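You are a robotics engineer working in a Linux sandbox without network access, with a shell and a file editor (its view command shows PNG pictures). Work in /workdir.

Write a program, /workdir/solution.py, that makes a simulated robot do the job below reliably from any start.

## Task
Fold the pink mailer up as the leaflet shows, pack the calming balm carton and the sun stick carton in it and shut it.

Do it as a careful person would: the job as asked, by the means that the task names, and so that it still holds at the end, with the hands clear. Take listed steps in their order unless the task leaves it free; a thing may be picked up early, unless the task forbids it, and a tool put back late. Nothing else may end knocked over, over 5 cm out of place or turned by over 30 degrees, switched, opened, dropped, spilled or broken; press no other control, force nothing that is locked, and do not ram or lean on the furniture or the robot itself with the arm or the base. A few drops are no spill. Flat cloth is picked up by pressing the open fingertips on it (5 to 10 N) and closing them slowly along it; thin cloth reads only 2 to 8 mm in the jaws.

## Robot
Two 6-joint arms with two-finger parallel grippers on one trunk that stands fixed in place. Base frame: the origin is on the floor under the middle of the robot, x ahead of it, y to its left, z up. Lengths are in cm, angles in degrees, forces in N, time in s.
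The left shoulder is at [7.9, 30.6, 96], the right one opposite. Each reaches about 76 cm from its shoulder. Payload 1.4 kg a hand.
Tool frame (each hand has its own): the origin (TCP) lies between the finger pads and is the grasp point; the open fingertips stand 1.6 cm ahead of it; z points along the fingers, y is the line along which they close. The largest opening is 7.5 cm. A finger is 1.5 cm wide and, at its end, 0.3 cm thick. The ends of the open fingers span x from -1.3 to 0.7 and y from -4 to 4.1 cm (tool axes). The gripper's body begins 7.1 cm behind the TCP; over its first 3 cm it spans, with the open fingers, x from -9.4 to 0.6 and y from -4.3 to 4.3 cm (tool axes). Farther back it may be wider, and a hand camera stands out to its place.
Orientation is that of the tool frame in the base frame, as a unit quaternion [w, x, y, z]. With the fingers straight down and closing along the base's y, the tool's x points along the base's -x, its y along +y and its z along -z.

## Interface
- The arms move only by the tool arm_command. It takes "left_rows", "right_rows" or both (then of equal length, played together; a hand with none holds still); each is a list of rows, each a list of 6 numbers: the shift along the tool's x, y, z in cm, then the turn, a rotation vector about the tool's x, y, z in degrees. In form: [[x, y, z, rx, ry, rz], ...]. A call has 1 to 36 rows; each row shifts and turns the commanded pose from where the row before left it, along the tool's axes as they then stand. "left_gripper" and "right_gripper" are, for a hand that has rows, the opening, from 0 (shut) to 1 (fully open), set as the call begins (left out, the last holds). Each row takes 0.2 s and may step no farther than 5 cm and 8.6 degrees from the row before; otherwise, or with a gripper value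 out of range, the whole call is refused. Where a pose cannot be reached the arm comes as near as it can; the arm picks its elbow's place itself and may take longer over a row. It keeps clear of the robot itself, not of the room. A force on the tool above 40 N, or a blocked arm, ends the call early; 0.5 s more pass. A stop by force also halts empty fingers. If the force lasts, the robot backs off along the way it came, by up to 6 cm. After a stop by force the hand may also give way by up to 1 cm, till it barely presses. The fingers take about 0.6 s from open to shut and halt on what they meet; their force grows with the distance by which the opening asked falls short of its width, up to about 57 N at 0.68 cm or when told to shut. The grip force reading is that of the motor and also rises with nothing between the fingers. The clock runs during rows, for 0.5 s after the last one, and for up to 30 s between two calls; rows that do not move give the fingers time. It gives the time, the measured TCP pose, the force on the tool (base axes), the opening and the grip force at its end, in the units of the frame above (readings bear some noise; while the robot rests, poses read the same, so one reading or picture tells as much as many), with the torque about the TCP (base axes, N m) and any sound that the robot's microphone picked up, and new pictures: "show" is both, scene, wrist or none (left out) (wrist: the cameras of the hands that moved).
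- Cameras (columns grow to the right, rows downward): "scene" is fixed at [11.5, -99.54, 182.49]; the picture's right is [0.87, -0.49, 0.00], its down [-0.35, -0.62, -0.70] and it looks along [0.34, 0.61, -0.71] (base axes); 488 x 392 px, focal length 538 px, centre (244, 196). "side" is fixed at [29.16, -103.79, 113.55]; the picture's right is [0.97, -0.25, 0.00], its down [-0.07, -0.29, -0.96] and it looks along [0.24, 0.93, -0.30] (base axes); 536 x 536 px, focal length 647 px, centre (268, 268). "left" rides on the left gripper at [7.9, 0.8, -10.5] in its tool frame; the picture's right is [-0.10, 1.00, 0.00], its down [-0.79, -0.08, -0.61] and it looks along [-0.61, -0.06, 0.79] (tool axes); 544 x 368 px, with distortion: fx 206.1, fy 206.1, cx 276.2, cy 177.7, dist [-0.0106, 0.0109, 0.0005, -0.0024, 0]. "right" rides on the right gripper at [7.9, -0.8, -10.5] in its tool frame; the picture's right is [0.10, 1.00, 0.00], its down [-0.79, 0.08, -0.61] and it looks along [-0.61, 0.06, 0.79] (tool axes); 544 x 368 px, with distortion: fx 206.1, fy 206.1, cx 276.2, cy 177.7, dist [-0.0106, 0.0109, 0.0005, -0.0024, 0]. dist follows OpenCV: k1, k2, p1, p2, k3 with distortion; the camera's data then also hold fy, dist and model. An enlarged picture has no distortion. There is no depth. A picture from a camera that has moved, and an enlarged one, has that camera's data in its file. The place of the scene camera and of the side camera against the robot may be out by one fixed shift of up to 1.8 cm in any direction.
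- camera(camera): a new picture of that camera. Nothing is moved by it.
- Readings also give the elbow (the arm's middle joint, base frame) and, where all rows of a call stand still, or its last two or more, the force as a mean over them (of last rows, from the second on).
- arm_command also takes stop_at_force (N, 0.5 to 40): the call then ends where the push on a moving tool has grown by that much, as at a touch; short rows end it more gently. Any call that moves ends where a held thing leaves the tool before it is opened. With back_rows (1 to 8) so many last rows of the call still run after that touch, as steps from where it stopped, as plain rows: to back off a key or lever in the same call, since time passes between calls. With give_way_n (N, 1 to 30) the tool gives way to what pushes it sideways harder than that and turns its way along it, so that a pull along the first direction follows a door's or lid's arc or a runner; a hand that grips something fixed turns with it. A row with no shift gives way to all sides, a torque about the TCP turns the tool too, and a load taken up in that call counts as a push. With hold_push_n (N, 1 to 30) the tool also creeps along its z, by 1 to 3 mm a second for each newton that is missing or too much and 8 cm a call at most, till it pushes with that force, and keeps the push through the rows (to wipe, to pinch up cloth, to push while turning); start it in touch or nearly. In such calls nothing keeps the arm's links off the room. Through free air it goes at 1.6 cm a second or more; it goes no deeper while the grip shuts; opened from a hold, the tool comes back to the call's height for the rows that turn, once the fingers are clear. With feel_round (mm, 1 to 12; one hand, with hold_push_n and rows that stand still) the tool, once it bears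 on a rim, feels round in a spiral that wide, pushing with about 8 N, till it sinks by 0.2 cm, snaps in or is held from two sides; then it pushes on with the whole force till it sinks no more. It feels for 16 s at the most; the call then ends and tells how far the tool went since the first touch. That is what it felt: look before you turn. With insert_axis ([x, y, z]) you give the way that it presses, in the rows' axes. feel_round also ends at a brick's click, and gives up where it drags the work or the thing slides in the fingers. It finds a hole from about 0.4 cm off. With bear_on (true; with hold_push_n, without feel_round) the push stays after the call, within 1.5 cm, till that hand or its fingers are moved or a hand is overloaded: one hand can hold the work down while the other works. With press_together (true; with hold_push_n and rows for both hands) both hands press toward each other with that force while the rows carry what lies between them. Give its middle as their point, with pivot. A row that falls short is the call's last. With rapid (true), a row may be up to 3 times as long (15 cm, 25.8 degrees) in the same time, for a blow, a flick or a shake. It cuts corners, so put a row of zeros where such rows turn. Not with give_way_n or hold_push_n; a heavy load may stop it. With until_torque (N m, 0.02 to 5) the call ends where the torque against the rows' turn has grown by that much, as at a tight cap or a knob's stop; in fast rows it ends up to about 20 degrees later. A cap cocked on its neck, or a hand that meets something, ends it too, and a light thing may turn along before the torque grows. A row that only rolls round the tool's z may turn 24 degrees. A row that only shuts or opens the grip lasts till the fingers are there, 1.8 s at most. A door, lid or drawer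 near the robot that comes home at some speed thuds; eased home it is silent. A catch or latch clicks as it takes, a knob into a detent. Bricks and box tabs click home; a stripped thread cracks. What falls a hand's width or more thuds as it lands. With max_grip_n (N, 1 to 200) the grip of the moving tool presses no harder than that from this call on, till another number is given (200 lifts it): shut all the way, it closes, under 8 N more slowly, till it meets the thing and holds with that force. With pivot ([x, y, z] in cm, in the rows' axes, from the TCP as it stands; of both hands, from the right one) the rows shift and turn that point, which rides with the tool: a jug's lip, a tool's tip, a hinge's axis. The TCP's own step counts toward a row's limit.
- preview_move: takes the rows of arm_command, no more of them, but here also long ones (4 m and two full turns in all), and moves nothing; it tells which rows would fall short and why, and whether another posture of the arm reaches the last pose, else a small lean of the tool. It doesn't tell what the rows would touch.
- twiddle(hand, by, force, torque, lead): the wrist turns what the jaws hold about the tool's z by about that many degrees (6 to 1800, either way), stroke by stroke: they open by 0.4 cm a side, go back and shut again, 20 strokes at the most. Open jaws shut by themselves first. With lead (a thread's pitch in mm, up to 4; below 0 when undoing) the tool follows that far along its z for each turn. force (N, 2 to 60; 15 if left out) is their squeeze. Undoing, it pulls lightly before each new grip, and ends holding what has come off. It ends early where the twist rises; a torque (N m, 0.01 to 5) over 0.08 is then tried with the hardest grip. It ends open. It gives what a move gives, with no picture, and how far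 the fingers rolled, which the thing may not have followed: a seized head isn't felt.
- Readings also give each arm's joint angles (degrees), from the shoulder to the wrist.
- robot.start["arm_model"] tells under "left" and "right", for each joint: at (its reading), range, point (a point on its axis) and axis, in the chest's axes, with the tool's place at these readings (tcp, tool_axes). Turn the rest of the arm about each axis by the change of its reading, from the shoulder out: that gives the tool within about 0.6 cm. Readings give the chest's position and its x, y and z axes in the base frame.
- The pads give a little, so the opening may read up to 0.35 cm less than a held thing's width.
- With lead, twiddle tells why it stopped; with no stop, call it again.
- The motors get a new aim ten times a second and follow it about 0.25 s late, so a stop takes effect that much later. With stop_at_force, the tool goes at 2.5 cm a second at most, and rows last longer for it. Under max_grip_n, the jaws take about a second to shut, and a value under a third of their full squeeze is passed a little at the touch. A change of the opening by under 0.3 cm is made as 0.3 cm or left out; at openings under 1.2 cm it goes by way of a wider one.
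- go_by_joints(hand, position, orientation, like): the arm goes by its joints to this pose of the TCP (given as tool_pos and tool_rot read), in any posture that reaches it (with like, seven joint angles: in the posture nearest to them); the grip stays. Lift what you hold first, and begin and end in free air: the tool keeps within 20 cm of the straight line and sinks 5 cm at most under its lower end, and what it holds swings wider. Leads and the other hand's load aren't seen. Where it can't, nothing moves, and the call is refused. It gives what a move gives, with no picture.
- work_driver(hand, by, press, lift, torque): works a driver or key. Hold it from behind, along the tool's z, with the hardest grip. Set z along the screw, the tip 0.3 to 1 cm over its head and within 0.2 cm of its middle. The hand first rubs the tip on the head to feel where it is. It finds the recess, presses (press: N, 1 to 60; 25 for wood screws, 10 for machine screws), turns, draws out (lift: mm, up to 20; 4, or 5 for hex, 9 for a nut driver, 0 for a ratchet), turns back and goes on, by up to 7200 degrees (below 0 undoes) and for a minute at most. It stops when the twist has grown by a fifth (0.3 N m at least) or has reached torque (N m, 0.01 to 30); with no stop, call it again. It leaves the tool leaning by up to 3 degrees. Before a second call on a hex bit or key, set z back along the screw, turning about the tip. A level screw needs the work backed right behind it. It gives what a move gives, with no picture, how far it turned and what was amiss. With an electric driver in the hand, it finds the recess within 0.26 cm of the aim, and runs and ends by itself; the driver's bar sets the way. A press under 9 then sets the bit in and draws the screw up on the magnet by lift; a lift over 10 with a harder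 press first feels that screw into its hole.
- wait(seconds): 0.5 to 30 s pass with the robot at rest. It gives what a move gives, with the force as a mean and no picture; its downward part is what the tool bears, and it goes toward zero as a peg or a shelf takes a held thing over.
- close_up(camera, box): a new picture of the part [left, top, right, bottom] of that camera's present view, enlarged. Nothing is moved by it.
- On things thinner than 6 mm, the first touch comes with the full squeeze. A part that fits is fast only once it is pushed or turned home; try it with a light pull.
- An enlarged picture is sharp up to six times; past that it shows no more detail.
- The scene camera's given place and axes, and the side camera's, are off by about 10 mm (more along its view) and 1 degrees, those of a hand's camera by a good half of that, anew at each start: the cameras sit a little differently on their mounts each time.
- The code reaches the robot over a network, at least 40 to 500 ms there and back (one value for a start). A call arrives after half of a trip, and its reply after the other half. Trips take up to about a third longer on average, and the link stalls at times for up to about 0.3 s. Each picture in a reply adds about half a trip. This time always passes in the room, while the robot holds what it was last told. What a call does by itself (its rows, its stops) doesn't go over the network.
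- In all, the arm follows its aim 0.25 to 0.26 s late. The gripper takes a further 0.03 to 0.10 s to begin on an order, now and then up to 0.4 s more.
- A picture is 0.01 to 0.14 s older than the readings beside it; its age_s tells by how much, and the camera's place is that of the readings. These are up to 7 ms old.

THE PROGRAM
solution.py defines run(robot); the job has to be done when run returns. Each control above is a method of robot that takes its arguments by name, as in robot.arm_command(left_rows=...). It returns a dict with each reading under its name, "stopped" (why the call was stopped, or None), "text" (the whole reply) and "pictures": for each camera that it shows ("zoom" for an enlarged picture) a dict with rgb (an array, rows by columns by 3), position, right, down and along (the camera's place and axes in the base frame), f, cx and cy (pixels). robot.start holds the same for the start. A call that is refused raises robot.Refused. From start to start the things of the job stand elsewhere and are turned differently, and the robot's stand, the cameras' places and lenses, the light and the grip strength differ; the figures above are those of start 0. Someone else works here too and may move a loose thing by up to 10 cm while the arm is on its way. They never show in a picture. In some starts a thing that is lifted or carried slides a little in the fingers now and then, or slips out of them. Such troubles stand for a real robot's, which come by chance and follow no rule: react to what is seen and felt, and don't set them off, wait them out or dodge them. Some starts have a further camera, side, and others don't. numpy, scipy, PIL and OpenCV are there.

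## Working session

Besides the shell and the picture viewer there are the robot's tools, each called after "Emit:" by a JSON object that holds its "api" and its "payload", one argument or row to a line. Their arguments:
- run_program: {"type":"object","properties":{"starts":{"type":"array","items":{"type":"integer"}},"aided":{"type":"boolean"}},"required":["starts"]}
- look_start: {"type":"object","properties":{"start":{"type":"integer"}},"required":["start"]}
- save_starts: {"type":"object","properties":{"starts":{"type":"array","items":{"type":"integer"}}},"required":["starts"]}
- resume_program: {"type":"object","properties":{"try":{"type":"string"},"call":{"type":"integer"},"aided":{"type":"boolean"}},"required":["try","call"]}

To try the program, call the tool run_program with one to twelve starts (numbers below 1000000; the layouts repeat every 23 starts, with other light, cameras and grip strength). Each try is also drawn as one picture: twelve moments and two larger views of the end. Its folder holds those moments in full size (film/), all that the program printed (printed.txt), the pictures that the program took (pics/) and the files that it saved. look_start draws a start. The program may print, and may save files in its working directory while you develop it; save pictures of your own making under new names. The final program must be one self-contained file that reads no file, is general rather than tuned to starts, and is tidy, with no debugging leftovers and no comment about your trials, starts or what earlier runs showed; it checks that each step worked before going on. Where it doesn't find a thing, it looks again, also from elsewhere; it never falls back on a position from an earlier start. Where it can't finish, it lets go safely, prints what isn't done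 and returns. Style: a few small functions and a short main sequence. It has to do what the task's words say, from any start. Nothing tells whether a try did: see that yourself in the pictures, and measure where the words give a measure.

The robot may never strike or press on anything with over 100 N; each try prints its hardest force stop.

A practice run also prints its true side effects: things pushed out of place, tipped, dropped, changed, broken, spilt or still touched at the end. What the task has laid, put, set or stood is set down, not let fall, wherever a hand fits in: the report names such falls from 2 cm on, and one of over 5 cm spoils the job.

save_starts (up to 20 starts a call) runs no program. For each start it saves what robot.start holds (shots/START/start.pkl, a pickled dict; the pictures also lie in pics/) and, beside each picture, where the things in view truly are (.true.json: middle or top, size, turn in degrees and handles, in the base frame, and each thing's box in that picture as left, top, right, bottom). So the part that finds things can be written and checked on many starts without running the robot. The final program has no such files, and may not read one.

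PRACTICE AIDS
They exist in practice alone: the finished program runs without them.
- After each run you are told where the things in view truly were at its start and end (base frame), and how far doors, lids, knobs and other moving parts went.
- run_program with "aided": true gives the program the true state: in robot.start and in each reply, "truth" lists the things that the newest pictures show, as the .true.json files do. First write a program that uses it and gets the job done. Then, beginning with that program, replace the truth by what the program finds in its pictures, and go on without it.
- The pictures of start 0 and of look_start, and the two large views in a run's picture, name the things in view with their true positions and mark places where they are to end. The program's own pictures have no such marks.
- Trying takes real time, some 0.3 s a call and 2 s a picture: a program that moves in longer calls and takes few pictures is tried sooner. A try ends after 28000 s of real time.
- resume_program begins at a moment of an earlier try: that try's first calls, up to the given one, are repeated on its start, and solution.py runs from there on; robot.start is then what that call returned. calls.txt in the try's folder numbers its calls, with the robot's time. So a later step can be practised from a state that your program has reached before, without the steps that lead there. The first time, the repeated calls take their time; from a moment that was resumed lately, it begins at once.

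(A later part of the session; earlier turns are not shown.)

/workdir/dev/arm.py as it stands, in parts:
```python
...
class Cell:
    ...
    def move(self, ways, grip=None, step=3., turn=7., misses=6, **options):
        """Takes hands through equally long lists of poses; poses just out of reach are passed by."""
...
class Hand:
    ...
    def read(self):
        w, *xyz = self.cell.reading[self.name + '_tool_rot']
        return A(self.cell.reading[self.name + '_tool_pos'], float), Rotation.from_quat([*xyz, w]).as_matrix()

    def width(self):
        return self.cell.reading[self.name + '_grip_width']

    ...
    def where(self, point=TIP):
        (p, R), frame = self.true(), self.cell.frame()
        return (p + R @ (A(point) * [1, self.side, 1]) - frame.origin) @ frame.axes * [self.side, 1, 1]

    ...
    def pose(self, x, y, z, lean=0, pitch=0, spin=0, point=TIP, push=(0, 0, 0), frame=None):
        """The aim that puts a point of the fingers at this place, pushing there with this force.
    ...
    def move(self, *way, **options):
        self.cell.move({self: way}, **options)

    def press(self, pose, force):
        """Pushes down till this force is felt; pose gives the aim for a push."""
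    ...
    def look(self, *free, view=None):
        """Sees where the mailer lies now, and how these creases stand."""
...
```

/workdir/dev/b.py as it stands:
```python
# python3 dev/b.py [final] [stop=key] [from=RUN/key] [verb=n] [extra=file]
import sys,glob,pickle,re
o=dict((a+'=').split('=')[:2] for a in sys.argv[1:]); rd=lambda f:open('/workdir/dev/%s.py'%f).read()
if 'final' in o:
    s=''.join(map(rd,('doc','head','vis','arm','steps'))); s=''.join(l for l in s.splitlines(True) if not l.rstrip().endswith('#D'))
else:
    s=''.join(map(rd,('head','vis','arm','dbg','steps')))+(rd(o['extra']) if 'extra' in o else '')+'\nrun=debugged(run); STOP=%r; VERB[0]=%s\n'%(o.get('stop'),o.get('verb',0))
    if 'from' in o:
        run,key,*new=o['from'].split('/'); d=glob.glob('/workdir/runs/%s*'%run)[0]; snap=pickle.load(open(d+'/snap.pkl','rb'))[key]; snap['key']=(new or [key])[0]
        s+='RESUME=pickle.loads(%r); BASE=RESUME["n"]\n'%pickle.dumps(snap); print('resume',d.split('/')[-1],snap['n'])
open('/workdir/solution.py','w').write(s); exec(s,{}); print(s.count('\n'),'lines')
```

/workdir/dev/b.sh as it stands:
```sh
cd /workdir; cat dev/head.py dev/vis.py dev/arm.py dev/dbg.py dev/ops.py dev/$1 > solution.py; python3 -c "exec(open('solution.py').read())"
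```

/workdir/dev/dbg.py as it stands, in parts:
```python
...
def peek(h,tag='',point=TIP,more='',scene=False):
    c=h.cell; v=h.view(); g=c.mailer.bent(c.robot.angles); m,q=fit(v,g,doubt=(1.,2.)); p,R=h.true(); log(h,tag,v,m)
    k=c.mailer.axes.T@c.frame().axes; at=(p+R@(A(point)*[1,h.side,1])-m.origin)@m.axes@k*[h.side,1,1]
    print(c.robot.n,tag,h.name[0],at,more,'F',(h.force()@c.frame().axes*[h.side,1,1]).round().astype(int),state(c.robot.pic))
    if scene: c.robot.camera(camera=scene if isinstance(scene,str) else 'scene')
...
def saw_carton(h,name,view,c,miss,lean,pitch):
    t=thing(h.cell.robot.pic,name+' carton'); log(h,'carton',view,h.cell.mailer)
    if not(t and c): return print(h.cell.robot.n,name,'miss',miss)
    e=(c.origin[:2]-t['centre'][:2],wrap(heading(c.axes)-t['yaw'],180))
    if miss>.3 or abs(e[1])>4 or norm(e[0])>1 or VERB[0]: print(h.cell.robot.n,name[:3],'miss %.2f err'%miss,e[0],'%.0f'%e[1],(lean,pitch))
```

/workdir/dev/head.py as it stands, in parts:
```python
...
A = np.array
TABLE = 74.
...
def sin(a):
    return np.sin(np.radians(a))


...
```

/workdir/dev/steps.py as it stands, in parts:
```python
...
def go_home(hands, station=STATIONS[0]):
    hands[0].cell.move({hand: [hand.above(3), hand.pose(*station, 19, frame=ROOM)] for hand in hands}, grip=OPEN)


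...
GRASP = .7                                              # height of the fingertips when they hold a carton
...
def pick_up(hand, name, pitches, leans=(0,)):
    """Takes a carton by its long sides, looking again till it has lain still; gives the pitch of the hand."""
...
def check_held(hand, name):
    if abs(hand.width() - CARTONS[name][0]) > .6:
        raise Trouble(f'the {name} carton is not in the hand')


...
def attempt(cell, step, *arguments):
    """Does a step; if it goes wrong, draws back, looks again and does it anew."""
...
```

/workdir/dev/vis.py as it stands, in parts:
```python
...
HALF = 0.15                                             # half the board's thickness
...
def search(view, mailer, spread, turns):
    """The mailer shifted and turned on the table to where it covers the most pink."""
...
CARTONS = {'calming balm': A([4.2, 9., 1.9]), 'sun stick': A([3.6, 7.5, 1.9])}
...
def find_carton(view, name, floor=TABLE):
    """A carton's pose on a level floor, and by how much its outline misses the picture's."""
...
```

```bash
cd /workdir && cat dev/steps.py
```

```text
# ---------------------------------------------------------------- finding things
STATIONS = ((27, 31), (40, 36), (15, 34))               # places to look from, in the room


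def go_home(hands, station=STATIONS[0]):
    hands[0].cell.move({hand: [hand.above(3), hand.pose(*station, 19, frame=ROOM)] for hand in hands}, grip=OPEN)


def calibrate(cell):
    errors = []
    for station in STATIONS[::-1]:
        go_home(cell.hands, station)
        errors.append([hand.mount_error() for hand in cell.hands])
    for hand, error in zip(cell.hands, np.median(errors, 0)):
        hand.mount = error
    print(A(errors).reshape(3, 6))  #D


def find_mailer(cell):
    anywhere = Mailer([45, 0, TABLE], np.eye(3), cell.mailer.angles if cell.mailer else ())
    for station in STATIONS:
        go_home(cell.hands, station)
        (seen, found), hand = max(((search(hand.view(), anywhere, 22, np.arange(0, 360, 8)), hand)
                                   for hand in cell.hands), key=lambda pair: pair[0][1])
        if found > .6:
            hand.adopt(seen)
            return hand.other.look()
    raise Trouble('the mailer is not to be seen')


def spot_carton(hand, name):
    """Roughly where a carton lies."""
    cell = hand.cell
    for station in STATIONS:
        go_home(cell.hands, station)
        for look in (hand.view, hand.other.view, lambda: View(cell.robot.camera(camera='scene')['pictures']['scene'])):
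            carton, miss = find_carton(look(), name)
            if miss < 2 and 15 < carton.origin[0] < 85 and abs(carton.origin[1]) < 65:
                return carton
    raise Trouble(f'the {name} carton is not to be seen')


# ---------------------------------------------------------------- handling the cartons
GRASP = .7                                              # height of the fingertips when they hold a carton


def best_grasp(hand, carton, pitches, leans):
    """Frame, lean and pitch of the least slanted grasp across the carton that the arm reaches well."""
    def cost(grasp):
        frame, lean, pitch = grasp
        slack = min(hand.slack(*hand.pose(0, 0, z, lean, pitch, frame=frame)) for z in (GRASP, 7))
        return abs(pitch - pitches[0]) / 40 + abs(lean) / 8 + 3 * max(2 - slack, 0)
    frames = [Mailer(carton.origin, carton.axes @ Rz(a)) for a in (0, 180)]
    return min(itertools.product(frames, leans, pitches), key=cost)


def pick_up(hand, name, pitches, leans=(0,)):
    """Takes a carton by its long sides, looking again till it has lain still; gives the pitch of the hand."""
    carton = spot_carton(hand, name)
    for height in (11, 6, 6, 6, 6):
        frame, lean, pitch = best_grasp(hand, carton, pitches, leans)
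        hand.move(hand.pose(0, -height * sin(pitch), height, lean, pitch, frame=frame))
        view = hand.view()
        last, (carton, miss) = carton, find_carton(view, name)
        saw_carton(hand, name, view, carton, miss, lean, pitch)  #D
        if miss > 2:
            raise Trouble(f'the {name} carton is not where it was')
        turned = abs(wrap(heading(carton.axes) - heading(last.axes), 180))
        if height < 7 and miss < .4 and norm(carton.origin - last.origin) < 1.5 and turned < 8:
            break
    frame = Mailer(carton.origin, frame.axes @ Rz(wrap(heading(carton.axes) - heading(frame.axes), 180)))
    at = [hand.pose(0, -.4 * sin(pitch), z, lean, pitch, frame=frame) for z in (3.5, GRASP)]
    hand.move(*at, step=1.5, stop_at_force=14)
    hand.move(at[1], grip=0, max_grip_n=8)
    hand.move(at[0], step=1.5)
    check_held(hand, name)
    return pitch


def check_held(hand, name):
    if abs(hand.width() - CARTONS[name][0]) > .6:
        raise Trouble(f'the {name} carton is not in the hand')


def park(hand, name):
    """Lays a carton aside, lengthwise to the robot, so that the blank has room."""
    pitch = pick_up(hand, name, (0, 10, 20, 30, 40, -10, -20, -30), (0, 8, -8, 16, -16))

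    def at(ahead, z):
        return hand.pose(47, ahead, z, 0, pitch, frame=ROOM)
    ahead = max((44, 46, 42, 39, 36), key=lambda ahead: min(3, *(hand.slack(*at(ahead, z)) for z in (0, 8))))
    hand.move(at(ahead, 3), step=2)
    hand.move(at(ahead, GRASP + .1), step=1)
    check_held(hand, name)
    hand.move(hand.aim, hand.aim, grip=OPEN, max_grip_n=200)
    hand.move(hand.above(3))
    go_home([hand])


# ---------------------------------------------------------------- placing the blank
def stroke(cell, shift, turn):
    """Shifts and turns the flat blank with a fingertip of each hand on it."""
    middle = cell.mailer.origin + cell.mailer.axes @ [0, 3, 0]
    more = 1.08 + 3 / np.hypot(norm(shift), 10.5 * np.radians(turn))     # the soft arms lag by 3 cm

    def at(hand, pitch, t, z, press=0):
        frame = Mailer(middle + t * more * shift, Rz(-90 + (t - .5) * more * turn))
        return hand.pose(10.5, 0, z, 22, pitch, push=(0, 0, -press), frame=frame)
    pitches = {hand: max((0, 8, -8, 16, -16, 24, 32, 40), key=lambda pitch: min(
        2, *(hand.slack(*at(hand, pitch, t, z)) for t in (0, 1) for z in (0, 8)))) for hand in cell.hands}

    def go(*places, **options):
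        cell.move({hand: [at(hand, pitch, *place) for place in places] for hand, pitch in pitches.items()}, **options)
    go((0, 8), grip=0)
    for hand in cell.hands:
        hand.look()
    if norm(cell.mailer.origin + cell.mailer.axes @ [0, 3, 0] - middle) > 2.5:
        return
    go((0, 1), (0, .4, 7), *[(t, .4, 7) for t in (.25, .5, .75, 1)], (1, .8), (1, 8), step=1.5, turn=4)
    cell.mailer = Mailer(middle + shift + Rz(turn) @ (cell.mailer.origin - middle), Rz(turn) @ cell.mailer.axes)
    cell.right.look()


def lay_sideways(cell):
    """Brings the blank before the robot with the lid to one side, clear of the leaflet while it turns."""
    for strokes in range(9):
        mailer = cell.mailer
        middle, turn = mailer.origin + mailer.axes @ [0, 3, 0], wrap(-heading(mailer.axes), 180)
        shift = A([40, 0, TABLE]) - Rz(turn) @ mailer.axes @ [0, 2, 0] - middle
        if max(norm(shift) / 1.5, abs(turn) / 3) < 1 + strokes / 12:
            return
        stroke(cell, shift * 11 / max(norm(shift), 11), np.clip(turn, -33, 33) * (middle[0] < 48))
    raise Trouble('the blank does not come along')


# ---------------------------------------------------------------- front and back wall
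# The blank lies sideways here, so each hand has one of the two walls on its own side.
def front_and_lid_hands(cell):
    return cell.hands if cell.mailer.axes[1, 1] < 0 else cell.hands[::-1]


def pin(hand, x, y, lean, force):
    """Presses the blank onto the table with shut fingers."""
    z = .3 + .3 * sin(lean)
    hand.move(hand.pose(x, y, z + 7, lean), grip=0)
    hand.look()
    hand.move(hand.pose(x, y, z + 2, lean), hand.pose(x, y, z + .2, lean), step=1.5)
    hand.press(lambda push: hand.pose(x, y, z, lean, push=push), force)


def peel(hand, name, crease, edge, y):
    """Raises a flat flap a little: the pad of one open finger presses on its edge and draws it up."""
    finger = (.05, -3.75, 1.85)

    def at(x, z, push=(0, 0, 0)):
        return hand.pose(x, y, z, 9, point=finger, push=push)
    for push in (12, 12, 13, 13, 14):
        hand.move(at(edge + 1, 7), at(edge + .8, 3), grip=OPEN)
        hand.look()
        hand.move(at(edge + .8, .5), at(edge + .8, -.1, (0, 0, -3)), at(edge, -.1, (-2, 0, -3)),
                  at(edge, -.1, (-push - 1, 0, -2)), step=.6)
        lead, reached = 1.5, 0
        for a in range(0, 51, 10):
            z = (edge - crease) * sin(a)
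            hand.move(at(crease + (edge - crease) * cos(a), z + lead, (-push * cos(a), 0, -push * sin(a))), step=1)
            x, _, height = hand.where(finger)
            if VERB[0] > 2: peek(hand, 'peel%d' % a, finger, 'lead %.1f' % lead)  #D
            if np.hypot(x - crease, height) < edge - crease - 1.6:
                break
            lead, reached = np.clip(lead + .7 * (z - height), 0, 5), np.degrees(np.arctan2(height, x - crease))
        hand.move(at(edge, z + 1.5), step=2)
        hand.cell.bend({name: max(.45 * reached, hand.cell.mailer.angles[name])})
        print('   peeled', push, round(reached))  #D
        if reached > 33:
            return
    raise Trouble(f'the {name} flap does not come up')


def see_flap(hand, name, edge):
    """The angle of a flap, seen slantwise from outside."""
    hand.move(hand.pose(edge + 6, -1, 10, 30), grip=0)
    return hand.gauge({name: (0, 105)})[name]


def slide_under(hand, edge, y):
    hand.move(hand.pose(edge + 2, y, 1.5, 55))
    hand.move(hand.pose(edge + 1, y, .5, 55), hand.pose(edge - 1.2, y, .6, 55, push=(-1.5, 0, 0)), step=1.2)


def behind(angle, radius, gap):
    """The place just behind a flap that stands at this angle, from its crease."""
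    return A([radius * cos(angle) + gap * sin(angle), 0, HALF + radius * sin(angle) - gap * cos(angle)])


def overbend(hand, angles, radius, limit):
    """Lays a wall over, far past upright, for it springs back by half."""
    def place(angle):
        push = np.interp(angle, (20, 90, 135, 150), (1, 3.5, 5, 12))
        return ([5.65, -2.5, 0] + behind(angle, radius, .3), (np.interp(angle, (90, 150), (55, 38)), 8, 0),
                TIP, (-push * sin(angle), 0, push * cos(angle)), 0)
    passed = hand.trace([place(angle) for angle in angles], limit, tries=3)
    back = [place(angle) for angle in range(angles[max(passed - 1, 0)], 55, -10)]
    hand.move(*[hand.pose(*at, *facing) for at, facing, *_ in back], hand.pose(17, -2.5, 5, 55, 8), step=1.2)


def crease_front(cell):
    hand, helper = front_and_lid_hands(cell)
    pin(helper, 2.5, -2.5, 38, 28)
    if cell.mailer.angles['front'] < 13:
        peel(hand, 'front', 5.65, 11.85, -2.7)
    if see_flap(hand, 'front', 11.85) < 12:
        raise Trouble('the front wall does not come up')
    slide_under(hand, 11.85, -2.5)
    overbend(hand, (20, 40, 60, 80, 100, 118, 133), 4.7, 14)
    cell.bend({'front': 72})
    angle = see_flap(hand, 'front', 11.85)
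    cell.move({helper: [helper.above(1), helper.pose(8, -2, 12, 30)], hand: [hand.aim, hand.pose(17, -1, 13, 45)]})
    if angle < 55:
        raise Trouble('the front wall does not stay up')


def raise_tuck(cell):
    """Bends the tuck flap up, so that a finger gets under it and the lid."""
    helper, hand = front_and_lid_hands(cell)
    cell.move({hand: [hand.pose(31, -1, 10, 9)], helper: [helper.pose(-8, -1, 13, 42)]})
    pin(helper, -16.3, -1, 42, 28)
    peel(hand, 'tuck', 22.91, 28.55, -1)
    helper.move(helper.above(1), helper.pose(-14, -1, 12, 42), helper.pose(1, 1.5, 13, 22))
    if see_flap(hand, 'tuck', 28.55) < 12:
        raise Trouble('the tuck flap does not come up')


def crease_back(cell):
    helper, hand = front_and_lid_hands(cell)
    pin(helper, 1.8, 1.5, 22, 22)
    slide_under(hand, 28.55, -1)
    hand.move(*[hand.pose(x, -2.5, z, 55, 8) for x, z in ((26, 4), (22, 8), (17, 9.5))],
              *[hand.pose(x, -2.5, z, 55, 8, push=(-2, 0, 1.5)) for x, z in ((12.5, 8), (9, 5))], step=1.5)
    overbend(hand, (68, 84, 100, 112, 123, 133, 143, 150, 156, 160), 5.2, 31)
    cell.move({helper: [helper.above(1), helper.pose(2.5, 1, 10, 22), helper.pose(16, -7, 16, 15)],
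               hand: [hand.aim, hand.pose(24, -4, 6, 50), hand.pose(30, -8, 16, 15)]}, step=2)
    cell.bend({'back': 85, 'lid': -25, 'left back ear': -30, 'right back ear': -30})
    angles = helper.gauge({'back': (0, 105), 'lid': (-50, 20), 'tuck': (-10, 50),
                           'left back ear': (-60, 10), 'right back ear': (-60, 10)})
    allnow(cell)  #D
    if angles['back'] < 75:
        raise Trouble('the back wall does not stay up')


# ---------------------------------------------------------------- holding the box by its front wall
BENCH = A([41., 0, TABLE])                              # where the box stands, its front to the robot
TCP = (0, 0, 0)


def on_front_wall(hand, mailer, x, lean, up=0, out=0, press=0):
    return hand.pose(x, -5.65 - out, 4.3 + up, lean, 0, 90, TCP, (0, 0, -press), mailer)


def bring_to_bench(hand, x, lean):
    """Grips the front wall and sets the box on its place, facing the robot."""
    cell = hand.cell
    out = min(3 / np.tan(np.radians(cell.mailer.angles['front'])), 2.5)
    hand.move(on_front_wall(hand, cell.mailer, x, lean, 9, out), grip=OPEN)
    hand.look('front')
    start = cell.mailer
    hand.move(on_front_wall(hand, start, x, lean, 5, out), on_front_wall(hand, start, x, lean, 0, out), step=1.5)
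    hand.move(*[on_front_wall(hand, start, x, lean)] * 3, grip=0)
    if not .1 < hand.width() < .6:
        raise Trouble('the front wall is not in the hand')
    turn = wrap(-90 - heading(start.axes))
    way = [Mailer(start.origin + t * (BENCH - start.origin), Rz(t * turn) @ start.axes, start.angles)
           for t in np.linspace(0, 1, 7)]
    cell.mailer = way[-1]
    hand.move(*[on_front_wall(hand, mailer, x, lean, 1.2) for mailer in way],
              on_front_wall(hand, cell.mailer, x, lean), step=1.5, turn=4)


def let_go(hand):
    hand.move(hand.above(0), grip=5)
    hand.move(hand.above(6), step=2)
    go_home([hand])


def face_robot(cell):
    hand = front_and_lid_hands(cell)[1]
    go_home([hand.other], STATIONS[1])
    hand.move(hand.pose(22, -8, 26, 10, 20), hand.pose(0, -9, 25, 0, 25))
    bring_to_bench(hand, 0, 30)
    let_go(hand)
    hand.look('front', 'back', 'lid')


def hold(hand):
    """Holds the box down by its front wall, from the hand's own side."""
    hand.move(hand.pose(12, -7, 17, 40, 0, 70))
    bring_to_bench(hand, 3, 47)
    hand.move(on_front_wall(hand, hand.cell.mailer, 3, 47, press=8), step=1)
    hand.cell.bend({'front': 90})
    peek(hand, 'held', TCP)  #D


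# ---------------------------------------------------------------- ears and side walls
def outside(name, x, y, angles):
    """The place just outside a panel at this point of the flat blank, and the way into the panel."""
    turn, shift = (part[NAMES.index(name)] for part in Mailer([0, 0, 0], np.eye(3), angles).frames())
    return turn @ [x, y, -.6] + shift, turn[:, 2]


def see_side(hand):
    hand.move(hand.pose(19, -2, 12, 30, 5), grip=0)
    return hand.gauge({'back': (45, 100), 'lid': (-50, 20),
                       hand.name + ' back ear': (-60, 110), hand.name + ' front ear': (-30, 110)})


def fold_ear(hand, wall):
    """Swings an ear in and on, nearly against its wall, for it springs back by half."""
    end, angles = 1 if wall == 'back' else -1, hand.cell.mailer.angles

    def at(angle, radius=3.6, push=2., up=0):
        place, into = outside(f'right {wall} ear', 8.48 + radius, 7.65 * end, {**angles, f'right {wall} ear': angle})
        facing = (50, np.interp(angle, (0, 60), (0, 10)), -30) if wall == 'front' else [
            np.interp(angle, (0, 60, 110, 160), k) for k in ((50, 45, 45, 36), (0, 45, 45, 40), (0, -50, -50, -58))]
        return hand.pose(*place[:2], max(place[2], 1.6) + up, *facing, push=push * into)
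    start = min(angles[f'{hand.name} {wall} ear'] - 25, 0)
    hand.move(at(start + 10, 8, 0, 4), at(start, 6.3 if end > 0 else 4.8, 0), step=2)
    hand.move(*[at(angle) for angle in np.arange(start + 25, 91, 15)], step=1.5)
    peek(hand, 'e90')  #D
    hand.move(*[at(angle) for angle in range(105, 166, 12)], step=1.5)
    peek(hand, 'e160')  #D
    hand.move(*[at(angle, push=0) for angle in range(150, 59, -15)], at(60, 7, 0, 7), step=2)
    hand.cell.bend({f'{hand.name} {wall} ear': 85})


def nudge_back(hand):
    """Pushes the back wall upright again."""
    def at(angle, x=6.8, push=0):
        place, into = outside('back', x, 10.25, {'back': angle})
        return hand.pose(*place, 52, -3, push=push * into)
    start = hand.cell.mailer.angles['back'] - 20
    hand.move(hand.pose(17, 6, 8, 55), at(start, 13), at(start), step=2)
    hand.move(*[at(angle, push=3) for angle in np.linspace(start + 15, 100, 4)], step=.7)
    peek(hand, 'nudged')  #D
    hand.move(at(70), step=.4)
    hand.move(at(65, 14), hand.pose(20, 2, 10, 50, 10), step=2)


def fold_ears(hand):
    hold(hand.other)
    for _ in range(6):
        angles = see_side(hand)
        if angles[hand.name + ' back ear'] < 65:
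            fold_ear(hand, 'back')
        elif angles[hand.name + ' front ear'] < 65:
            fold_ear(hand, 'front')
        elif angles['back'] < 74:
            nudge_back(hand)
        else:
            return
    raise Trouble('the ears do not stay in')


def raise_side(hand):
    holder = hand.other
    hand.move(hand.pose(25, -3.8, 8, 55, 28), hand.pose(24, -3.8, 2, 55, 28), grip=0)
    down = holder.aim
    holder.move(holder.above(3.5), step=1)
    peek(hand, 'lifted')  #D
    hand.move(hand.pose(23.5, -3.8, .9, 55, 28), hand.pose(19.5, -3.8, .9, 55, 28, push=(-1, 0, 0)), step=1.5)
    holder.move(down, step=1)
    peek(hand, 'under')  #D
    hand.trace([([8.83, -1, 0] + behind(a, r, .45), (55, 28, 0), TIP, (-2 * sin(a), 0, 2 * cos(a)), 0)
                for a, r in ((20, 10.5), (45, 9), (70, 8), (90, 7.4))], 16)
    hand.cell.bend({hand.name + ' outer': 80})
    hand.look(hand.name + ' outer')


def roll_side(hand):
    def cup(angle, lean, grip):
        at = A([8.83 - .69 * sin(angle / 2) - 4.7 * sin(angle) + .2 * cos(angle), -1,
                6.45 + .69 * cos(angle / 2) + 4.7 * cos(angle) + .2 * sin(angle)])
        return at, (lean, 28, 0), (.05, grip / 2, 1.85), (-2.5 * cos(angle), 0, -2.5 * sin(angle)), grip
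    hand.trace([cup(*k) for k in ((28, 55, 7.4), (44, 52, 7.4), (60, 45, 7.4), (75, 38, 7.4), (90, 28, 7.4),
                                  (105, 20, 6.8), (120, 14, 6), (135, 10, 5), (150, 6, 3.8))], 16)


def latch_side(hand):
    """Presses on the doubled wall with the gripper's crossbar and pinches it, till its tabs click."""
    def at(push=(0, 0, 0), y=3, z=1.1, pitch=48):
        return hand.pose(8.48, y, z, 0, pitch, point=(0, 0, 1.85), push=push)
    clicks = hand.cell.clicks
    hand.move(at(y=-1, z=2.5, pitch=28), at(z=2.6), grip=2.4, step=1)
    for force in (22, 27, 31):
        hand.move(at(z=2.6), step=1)
        hand.move(at(z=2.6), grip=0, max_grip_n=7)
        hand.press(at, force)
        peek(hand, 'pressed', (0, 0, 1.85), hand.width())  #D
        hand.move(hand.aim, hand.aim, grip=1.6, max_grip_n=200)
        peek(hand, 'eased', (0, 0, 1.85), hand.width())  #D
        if hand.cell.clicks > clicks:
            break
    hand.move(hand.aim, at(z=2.6), grip=3, step=1)
    hand.move(at(y=0, z=5, pitch=40), at(y=-4, z=10, pitch=30), hand.pose(19, -2, 12, 30, 5))
    side = {hand.name + part: 90 for part in (' outer', ' top', ' inner', ' front ear', ' back ear')}
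    hand.cell.bend({**side, 'back': 88})
    if hand.gauge({hand.name + ' outer': (30, 90)})[hand.name + ' outer'] < 80:
        raise Trouble('the side wall is not locked')
    let_go(hand.other)


# ---------------------------------------------------------------- the job
TRIES = (2, 1, 0)
TRIES = (0,)  #D


def attempt(cell, step, *arguments):
    """Does a step; if it goes wrong, draws back, looks again and does it anew."""
    if checkpoint(cell, step): return  #D
    for tries_left in TRIES:
        try:
            return step(*arguments)
        except Trouble as trouble:
            print('TROUBLE', trouble)  #D
            if not tries_left:
                raise
        go_home(cell.hands)
        if cell.mailer:
            find_mailer(cell)


def finish(cell):
    pass


def run(robot):
    cell = Cell(robot)
    attempt(cell, calibrate, cell)
    attempt(cell, find_mailer, cell)
    attempt(cell, park, cell.left, 'calming balm')
    attempt(cell, park, cell.right, 'sun stick')
    attempt(cell, lay_sideways, cell)
    attempt(cell, crease_front, cell)
    attempt(cell, raise_tuck, cell)
    attempt(cell, crease_back, cell)
    attempt(cell, face_robot, cell)
    for hand in (cell.right, cell.left):
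        attempt(cell, fold_ears, hand)
        attempt(cell, raise_side, hand)
        attempt(cell, roll_side, hand)
        attempt(cell, latch_side, hand)
    attempt(cell, finish, cell)
```

```bash
cd /workdir && ls runs/058_start20 runs/058_start20/film | head -40; tail -60 runs/058_start20/printed.txt; cat dev/geo.py dev/g8.py dev/lg.py dev/vt.py dev/mont.py
```

```text
runs/058_start20:
calls.txt
film
film.png
log.pkl
pics
printed.txt
snap.pkl
solution.py

runs/058_start20/film:
00_398s.png
01_420s.png
02_420s.png
03_446s.png
04_446s.png
05_471s.png
06_471s.png
07_496s.png
08_496s.png
09_523s.png
10_523s.png
11_538s.png
== latch_side.1 244 t399
   press 12 24
250 pressed r [8.5 3.4 1.4] 0.89 F [ 5 -9 24] # M41.1,1.6 y-86 t0 B=83 rBE=90 rO=90 rW=73 rI=107
  ~ 251 heard: click, click
252 eased r [8.1 3.5 1.3] 1.62 F [ 1 -5 22] # B=88 rW=83 rI=96
255 latch_side r q0.86 d1.1,0  # rW=88 rI=91
   gauge rO 87(90)
== fold_ears.2 258 t425
261 bring_to_bench r q0.81 d1.0,1  
266 held r [ 3.3 -5.6  4.6]  F [ 3 -2 10] # M41.0,-0.5 y-89 t0 
268 see_side l q0.72 d1.0,1  
   gauge B 89(88) L -31(-31) lBE -39(-36) lFE -2(-0)
271 e90 l [9.4 2.  3.3]  F [1 0 1] # lBE=86
273 e160 l [5.3 4.2 3. ]  F [ 1  0 -2] # lBE=166
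276 see_side l q0.73 d0.3,1  # lBE=88
   gauge B 91(88) L -33(-31) lBE 93(88) lFE -1(-0)
279 e90 l [ 9.1 -2.5  2.8]  F [2 0 1] # lFE=83
281 e160 l [ 6.  -4.2  2.2]  F [2 4 0] # lFE=169
284 see_side l q0.67 d0.1,0  # lFE=92
   gauge B 92(88) L -33(-31) lBE 94(88) lFE 93(92)
== raise_side.2 284 t473
287 lifted l [24.8 -2.7  0.6]  F [-1  1  0] # M40.5,-1.1 y-89 t2 
290 under l [22.  -3.1  1.1]  F [4 1 0] # M40.9,-2.0 y-90 t0 lO=4 lW=5 lI=5
296 t3 l [10.8 -2.2  8. ] want [ 9.3 -1.   7.6] lead [ 0.1 -0.  -0.5] F [ 1 -1  0] # M41.1,-2.0 y-91 t0 lO=77
297 raise_side l q0.72 d1.4,0  
== roll_side.2 297 t491
310 t8 l [ 5.3 -0.7  3.3] want [ 5.6 -1.   2.7] lead [-0.6 -0.6 -0.4] F [0 0 2] # lFE=90 lO=89 lW=98 lI=43
== latch_side.2 310 t507
   press 11 22
318 pressed l [8.7 2.7 1.7] 2.59 F [ 2 -6 22] # lW=93 lI=68
320 eased l [8.8 2.8 1.7] 2.21 F [ 5 -7 23] # lW=85 lI=80
   press 12 27
325 pressed l [9.3 2.  2. ] 1.65 F [ 5 -7 27] # M41.3,-1.4 y-90 t0 lW=73 lI=99
327 eased l [9.2 1.9 1.9] 1.65 F [ 5 -7 27] 
  !! 328 latch_side stopped in row 8 (left hand): the held thing left the tool; the commanded pose is now the measured o []
  ~ 328 heard: click, click
TROUBLE stopped in row 8 (left hand): the held thing left the tool; the commanded pose is now the measured one
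('attempt', 1057) ('latch_side', 1030) ('move', 476) ('move', 380) Trouble('stopped in row 8 (left hand): the held thing left the tool; the commanded pose is now the measured one')
for f in 'head vis arm'.split(): exec(open('/workdir/dev/%s.py'%f).read())
from scipy.ndimage import distance_transform_edt as edt
import itertools
np.set_printoptions(precision=1,suppress=True,linewidth=200)
G=.2; LO=A([-13,-9,-28.]); SHP=(140,90,165); _S={}
def solid(w):
    if w not in _S:
        x,y,z=np.meshgrid(*[LO[i]+G*np.arange(SHP[i]) for i in range(3)],indexing='ij'); ay=abs(y)
        xmin=np.interp(z,(-5.5,-4.3,-3,1.6),(-9.4,-6.3,-4.5,-.55)); t=np.interp(z,(-5.4,-1.2,1.6),(2.4,.65,.25))
        s=(z<=1.65)&(z>=-7.1)&(x<=.65)&(x>=xmin)&(ay>=w/2-.1)&(ay<=np.minimum(w/2+t,max(4.3,w/2+.7)))
        s|=(z<=-6.3)&(z>=-10.1)&(x<=.65)&(x>=-9.4)&(ay<=np.where(z<-7.1,4.3,max(w/2+.5,2.4)))
        s|=(z<=-10)&(z>=-22)&((x+4.4)**2+y*y<3.1**2)
        s|=(abs(z+12.3)<.5)&(x>-4)&(x<8)&(ay<.8); s|=((x-8.6)**2+(z+11.4)**2<1.8**2)&(ay<2)
        pts=np.c_[x[s],y[s],z[s]]; _S[w]=((edt(~s)-edt(s)+s*.5-.5*~s)*G).astype(np.float32),pts[np.random.default_rng(0).choice(len(pts),2500)]
    return _S[w]
def sdf(w,p,R,pts):
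    q=((pts-p)@R-LO)/G; ok=((q>0)&(q<A(SHP)-1)).all(1); d=np.full(len(pts),5.); i=np.round(q[ok]).astype(int); d[ok]=solid(w)[0][i[:,0],i[:,1],i[:,2]]; return d
g=np.stack(np.meshgrid(np.arange(-22.2,22.3,.45),np.arange(-12,29,.45)),-1).reshape(-1,2); k=panel_at(g); PX=np.r_[g[k>=0],RIM]; PK=np.r_[k[k>=0],RIM_OF]
def cloud(m):
    t,s=m.frames(); return np.einsum('nij,nj->ni',t[PK][:,:,:2],PX)+s[PK]
LONG={'F':'front','B':'back','L':'lid','T':'tuck'}
for s,n in(('l','left '),('r','right ')): LONG.update({s+k:n+v for k,v in dict(G='wing',FE='front ear',BE='back ear',O='outer',W='top',I='inner').items()})
SHORT={v:k for k,v in LONG.items()}; SHORT['base']='base'
def M(x=44,y=0,yaw=-90,**a):
    d={}
    for k,v in a.items():
        for kk in ([k] if k in LONG else ['l'+k,'r'+k]): d[LONG[kk]]=v
    return Mailer([x,y,74],Rz(yaw),d)
class Rb: start={s+'_tool_'+k:v for s in('left','right') for k,v in(('pos',[0,0,0]),('rot',[1,0,0,0]))}
def hands(m=None):
    c=Cell(Rb); c.mailer=m; return c,c.left,c.right
def path(h,way,w,ms,tag='',lim=2,other=None):
    h.aim=way[0]; o={}; cl=[cloud(m) for m in ms]
    for i,P in enumerate(fill_in({h:way},2,7)[h]):
        for m,c in zip(ms,cl):
            for k,v in check(h,P,w,m,c).items(): o[k]=min(o.get(k,9),v)
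        if other: o['other']=min(o.get('other',9),between(P,w,*other))
    print(tag,fmt(o,lim))
def ik(h,p,R):
    J=h.joints(p,R); hub,sh,el,fe,wr=[j[0] for j in J[:5]]; ac=J[1][1]; out=np.cross(ac,UP); ang=lambda v:np.degrees(np.arctan2(v@out,v[2]))
    q1=ang(el-sh); q3=wrap(ang(fe-el)-q1+13.76); q4=wrap(ang(wr-fe)-q1-q3); q5=90+np.degrees(np.arcsin(R[:,2]@ac)); ref=J[4][1]
    ref=ref*np.sign(np.cross(ac,wr-fe)@ref); q6=np.degrees(np.arctan2(np.cross(ref,R[:,0])@R[:,2],ref@R[:,0]))
    return dict(reach=51.6-norm(fe-sh),q4=88-abs(q4),q5=88-abs(q5-90),q6=118-abs(q6)),q6
def check(h,pose,w,m,pts=None):
    p,R=pose; d=sdf(w,p,R,cloud(m) if pts is None else pts)-.15; o={}
    for k in np.unique(PK[d<2.5]): o[SHORT[NAMES[k]]]=d[PK==k].min()
    hp=solid(w)[1]@R.T+p; far=solid(w)[1][:,2]<-.5; o['table']=hp[far,2].min()-74; lo=hp[:,2]<90
    if lo.any(): o['body']=hp[lo,0].min()-21.5
    j=ik(h,p,R)[0]; o.update(reach=j['reach'],q4=j['q4']/4,q6=j['q6']/4,q5=j['q5']/4); return o
def between(a,wa,b,wb): return min(sdf(wa,*a,solid(wb)[1]@b[1].T+b[0]).min(),norm(a[0]-a[1]@[4.4,0,16.6]-b[0]+b[1]@[4.4,0,16.6])-20)
def fmt(o,lim=1.5): return ' '.join('%s%.1f'%(k+':',v) for k,v in sorted(o.items(),key=lambda t:t[1]) if v<lim)
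def scan(h,stages,skip=(),leans=range(-10,61,10),pitches=range(-20,61,10),spins=range(-90,91,30),top=4,cap=2.):
    """stages: [(mailer,(x,y,z),w,point)] one orientation for all"""
    res=[]; cl=[cloud(s[0]) for s in stages]
    for o in itertools.product(leans,pitches,spins):
        worst={}
        for (m,xyz,w,pt),c in zip(stages,cl):
            for k,v in check(h,h.pose(*xyz,*o,point=pt,frame=m),w,m,c).items(): worst[k]=min(worst.get(k,9),v)
            if min([9]+[v+skip.get(k,0) for k,v in worst.items()])<-.3: break
        else: res.append((min([cap]+[v+skip.get(k,0) for k,v in worst.items()]),o,worst))
    res.sort(key=lambda r:-r[0])
    for r in res[:top]: print('   ',r[1],fmt(r[2],2))
    return res
def arc(r,a,t=.45): return r*cos(a)+t*sin(a),.15+r*sin(a)-t*cos(a)
def sweep(h,pose,w,ms,tag='',lim=2):
    o={}
    for m in ms:
        for k,v in check(h,pose,w,m).items(): o[k]=min(o.get(k,9),v)
    print(tag,fmt(o,lim))
def spot0(panel,x,y,off,**ang):
    t,s=Mailer([0,0,0],np.eye(3),{LONG[k]:v for k,v in ang.items()}).frames(); k=NAMES.index(LONG[panel])
    return t[k]@[x,y,off]+s[k],t[k][:,2]
exec(open('/workdir/dev/geo.py').read())
c,L,R=hands(M(43)); Z=(0,0,0)
st=dict(F=90,B=88,L=-28,T=36)
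hp=L.pose(2.5,-5.65,4.3,47,0,90,point=Z)
def ear(end,E,o,r=3.6,u=2.,up=0,Em=None):
    n='FE' if end<0 else 'BE'; p,d=spot('r'+n,8.48+r,end*(5.65+u),-.6,**{'r'+n:E,'F':90,'B':88})
    P=R.pose(p[0],p[1],p[2]+up,*o); a={'BE':-43,'FE':-43} if end>0 else {'BE':85,'FE':-43}; a['r'+n]=E if Em is None else Em
    sweep(R,P,0,[M(43,**st,**a)],(n,E,o,r,up,'h%.0f'%between(P,0,hp,.3)),1.2)
for up in (0,4,8): ear(1,-70,(50,0,0),6.5,2,up,-43)
for E,o in ((-30,(50,0,0)),(0,(50,5,-5)),(30,(48,25,-25)),(60,(45,45,-50)),(90,(45,45,-50)),(130,(45,45,-50)),(160,(45,45,-50)),(160,(35,40,-60))): ear(1,E,o)
for up in (0,4,8): ear(-1,-78,(45,15,-30),7,2,up,-43)
for up in (0,4,8): ear(-1,-78,(40,20,-60),7,2,up,-43)
for E in (-40,0,60,120,160): ear(-1,E,(50,10,-30))
box=dict(F=90,B=90,FE=90,BE=90,O=90,W=90,I=90)
for lean,spin in ((45,90),(55,90),(45,-90),(55,-90)):
    worst={}
    for Lk,T in ((-25,36),(-25,70),(-25,112),(0,80)):
        m=M(43,0,-90,**box,L=Lk,T=T); p,_=spot('T',5.7,26,0,B=90,L=Lk,T=T)
        P=R.pose(*p,lean,T+Lk,spin,point=Z,frame=m)
        for kk,v in check(R,P,.3,m).items(): worst[kk]=min(worst.get(kk,9),v)
    print('tuck',lean,spin,fmt(worst,2))
for L0 in (-10,0,10):
  for o in ((58,0,-90),(50,0,-90)):
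    worst={}
    for GG,w in ((0,3),(45,3.5),(90,5),(135,3.5),(172,.9)):
        m=M(43,0,-90,**box,L=L0,T=57,rG=GG); p,_=spot('rG',7.72+4.2,18,-.3,B=90,L=L0,rG=GG)
        for kk,v in check(R,R.pose(*p,o[0],L0,o[2],point=(.05,-w/2,1.85)),w,m).items(): worst[kk]=min(worst.get(kk,9),v)
    print('wing',L0,o,fmt(worst,2))
# python3 dev/lg.py RUN [+] n|tag ... -> m0.png of logged wrist views (+: draw the model)
exec(open('/workdir/dev/vt.py').read())
ims=[]
for e in logof(sys.argv[1]):
    if e[1] in sys.argv[2:] or str(e[0]) in sys.argv[2:]:
        v,m=entry(e); im=draw(v,m) if '+' in sys.argv else v.rgb[...,::-1].astype(np.uint8).copy(); cv2.putText(im,'%d %s'%e[:2],(4,16),0,.6,(0,255,255),2); ims.append(im)
        if e[1]=='carton':
            for n in CARTONS:
                p=carton_pixels(v,n)
                if p is not None: cv2.polylines(im,[cv2.convexHull(np.int32(p))],True,(255,0,0))
mont(ims,'/workdir/m0.png',min(3,len(ims)),.7 if len(ims)>2 else 1)
for f in 'head vis arm dbg steps'.split(): exec(open('/workdir/dev/%s.py'%f).read())
import sys,json,time,glob; sys.path.insert(0,'/workdir/dev'); from mont import mont
def draw(v,m,col=(0,255,0),im=None,k=1):
    if im is None: im=cv2.resize(v.rgb[...,::-1].astype(np.uint8),None,fx=k,fy=k,interpolation=cv2.INTER_CUBIC)
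    for p in visible_rim(v,m)[1]: cv2.circle(im,tuple(np.int32(np.round((p+.5)*k-.5))),0 if k==1 else 1,col,-1)
    return im
def entry(e):
    n,tag,h,r,eye,axes,o,ax,ang=e[:9]; v=View(r['pictures'][h]); v.eye,v.axes=eye,axes; return v,Mailer(o,ax,ang)
def rundir(r): return glob.glob('/workdir/runs/%s*'%r)[0]
def logof(r): return pickle.load(open(rundir(r)+'/log.pkl','rb'))
import cv2,numpy as np,sys,os
def mont(files,out,cols=3,scale=1.0,label=True):
    ims=[cv2.imread(x) if isinstance(x,str) else x for x in files]
    if scale!=1: ims=[cv2.resize(i,None,fx=scale,fy=scale,interpolation=cv2.INTER_AREA if scale<1 else cv2.INTER_CUBIC) for i in ims]
    for i,f in zip(ims,files):
        if isinstance(f,str) and label: cv2.putText(i,os.path.basename(f)[:-4],(3,14),0,.5,(0,255,255),1)
    H=max(i.shape[0] for i in ims); W=max(i.shape[1] for i in ims)
    ims=[cv2.copyMakeBorder(i,0,H-i.shape[0],0,W-i.shape[1],0) for i in ims]
    while len(ims)%cols: ims.append(ims[0]*0)
    cv2.imwrite(out,np.vstack([np.hstack(ims[i:i+cols]) for i in range(0,len(ims),cols)]))
if __name__=='__main__':
    mont(sys.argv[3:],'/workdir/m0.png',int(sys.argv[1]),float(sys.argv[2]))
```

```bash
cd /workdir && ls runs/058_start20/pics | tail -5; ls start0/pics pics shots | head -50; python3 dev/lg.py 058 t8 pressed eased 296
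```

```text
376_left.png
381_left.json
381_left.png
383_left.json
383_left.png
pics:

shots:
0
1
10
11
12
13
14
15
16
17
18
19
2
20
21
22
23
24
25
3
4
5
6
7
8
9

start0/pics:
000_left.json
000_left.png
000_right.json
000_right.png
000_scene.json
000_scene.png
000_side.json
000_side.png
```

View /workdir/runs/058_start20/film.png

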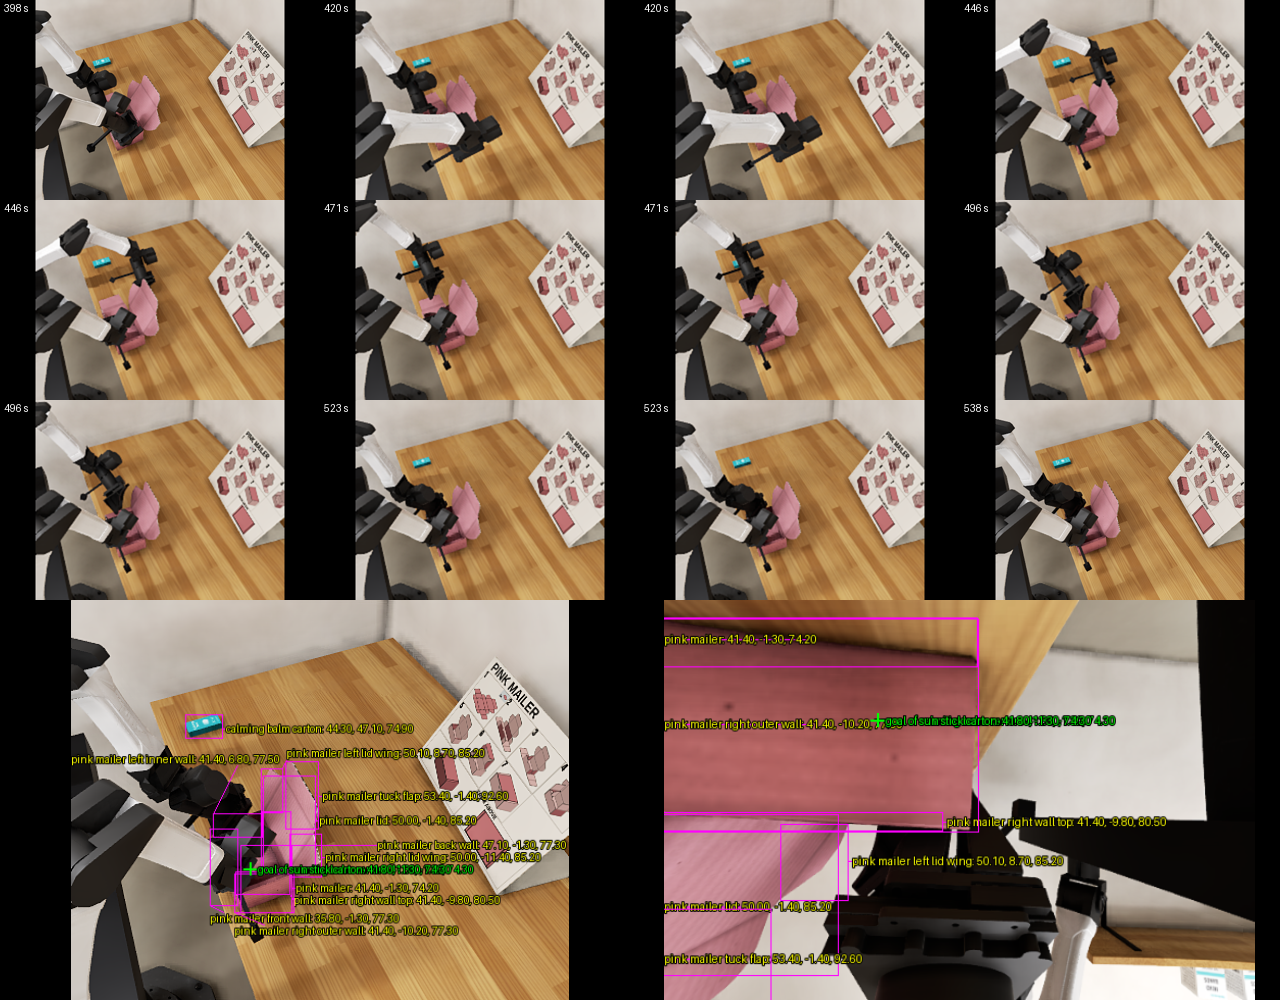

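View /workdir/m0.png

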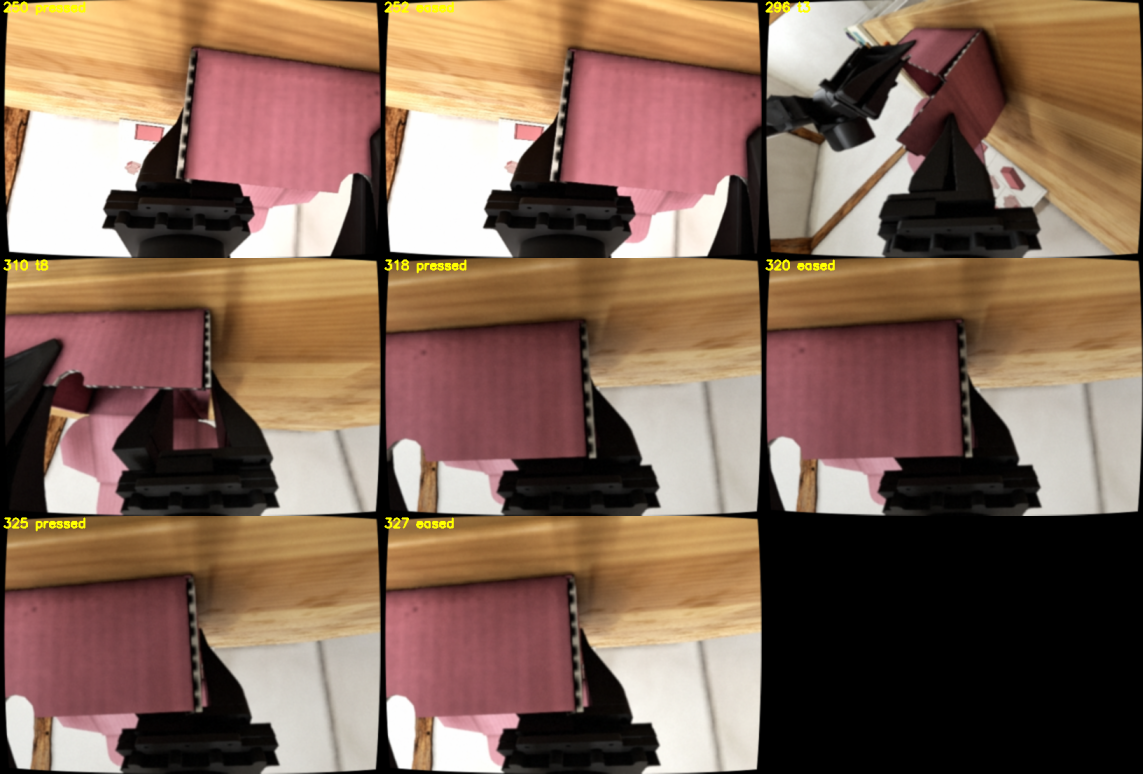

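```bash
cd /workdir && python3 - <<'E'
import re
s=open('dev/arm.py').read()
s=s.replace("""            short = re.search(r'out of reach.*?row (\\d+)', self.reading['text'])
""","""            short = (re.search(r'out of reach.*?row (\\d+)', self.reading['text'])
                     or re.search(r'row (\\d+).*held thing left', self.reading['stopped'] or ''))
""")
open('dev/arm.py','w').write(s)
s=open('dev/steps.py').read()
s=s.replace("""        hand.move(at(z=2.6), step=1)
        hand.move(at(z=2.6), grip=0, max_grip_n=7)
        hand.press(at, force)
""","""        hand.move(at(z=2.6), step=1)
        hand.move(at(z=2.6), grip=0, max_grip_n=25)
        peek(hand, 'pinched', (0, 0, 1.85), hand.width())  #D
        hand.move(at(z=2.6), grip=0, max_grip_n=7)
        hand.press(at, force)
""")
s=s.replace("""# ---------------------------------------------------------------- the job
""","""# ---------------------------------------------------------------- packing
def pack(hand, name):
    \"\"\"Sets a carton down in the hand's own half of the box.\"\"\"
    cell = hand.cell
    pitch = pick_up(hand, name, (25, 20, 30, 15))
    place = A([5 - CARTONS[name][0] / 2, .2, 0])

    def at(z, offset=0):
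        return hand.pose(*(place - offset + [0, -.4 * sin(pitch), z]), 0, pitch)
    hand.move(at(3, A([-19, 2, 0])), at(9.5, A([-15, 2, 0])), at(9.5), step=2)
    check_held(hand, name)
    view = hand.view()
    carton, miss = find_carton(view, name, TABLE + hand.where()[2] - GRASP)
    saw_carton(hand, name, view, carton, miss, 0, pitch)  #D
    offset = (carton.origin - cell.mailer.origin) @ cell.mailer.axes * [hand.side, 1, 1] - hand.where()
    print('   in hand', offset, miss, hand.width())  #D
    hand.look(view=view)
    offset = A([0, offset[1] - .4 * sin(pitch), 0]) * (miss < .5)
    hand.move(at(9.5, offset), at(GRASP + .4, offset), step=1, stop_at_force=14)
    peek(hand, 'set')  #D
    check_held(hand, name)
    hand.move(hand.aim, hand.aim, grip=hand.width() + 1.1, max_grip_n=200)
    hand.move(at(11, offset), step=2)
    view = hand.view()
    carton, miss = find_carton(view, name, TABLE + 2 * HALF)
    saw_carton(hand, name, view, carton, miss, 0, pitch)  #D
    go_home([hand])


# ---------------------------------------------------------------- the job
""")
s=s.replace("""    attempt(cell, finish, cell)""","""    attempt(cell, pack, cell.left, 'calming balm')
    attempt(cell, pack, cell.right, 'sun stick')
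    attempt(cell, finish, cell)""")
open('dev/steps.py','w').write(s)
E
python3 dev/b.py from=058/latch_side.2 verb=1
```

```text
resume 058_start20 310
1124 lines
```

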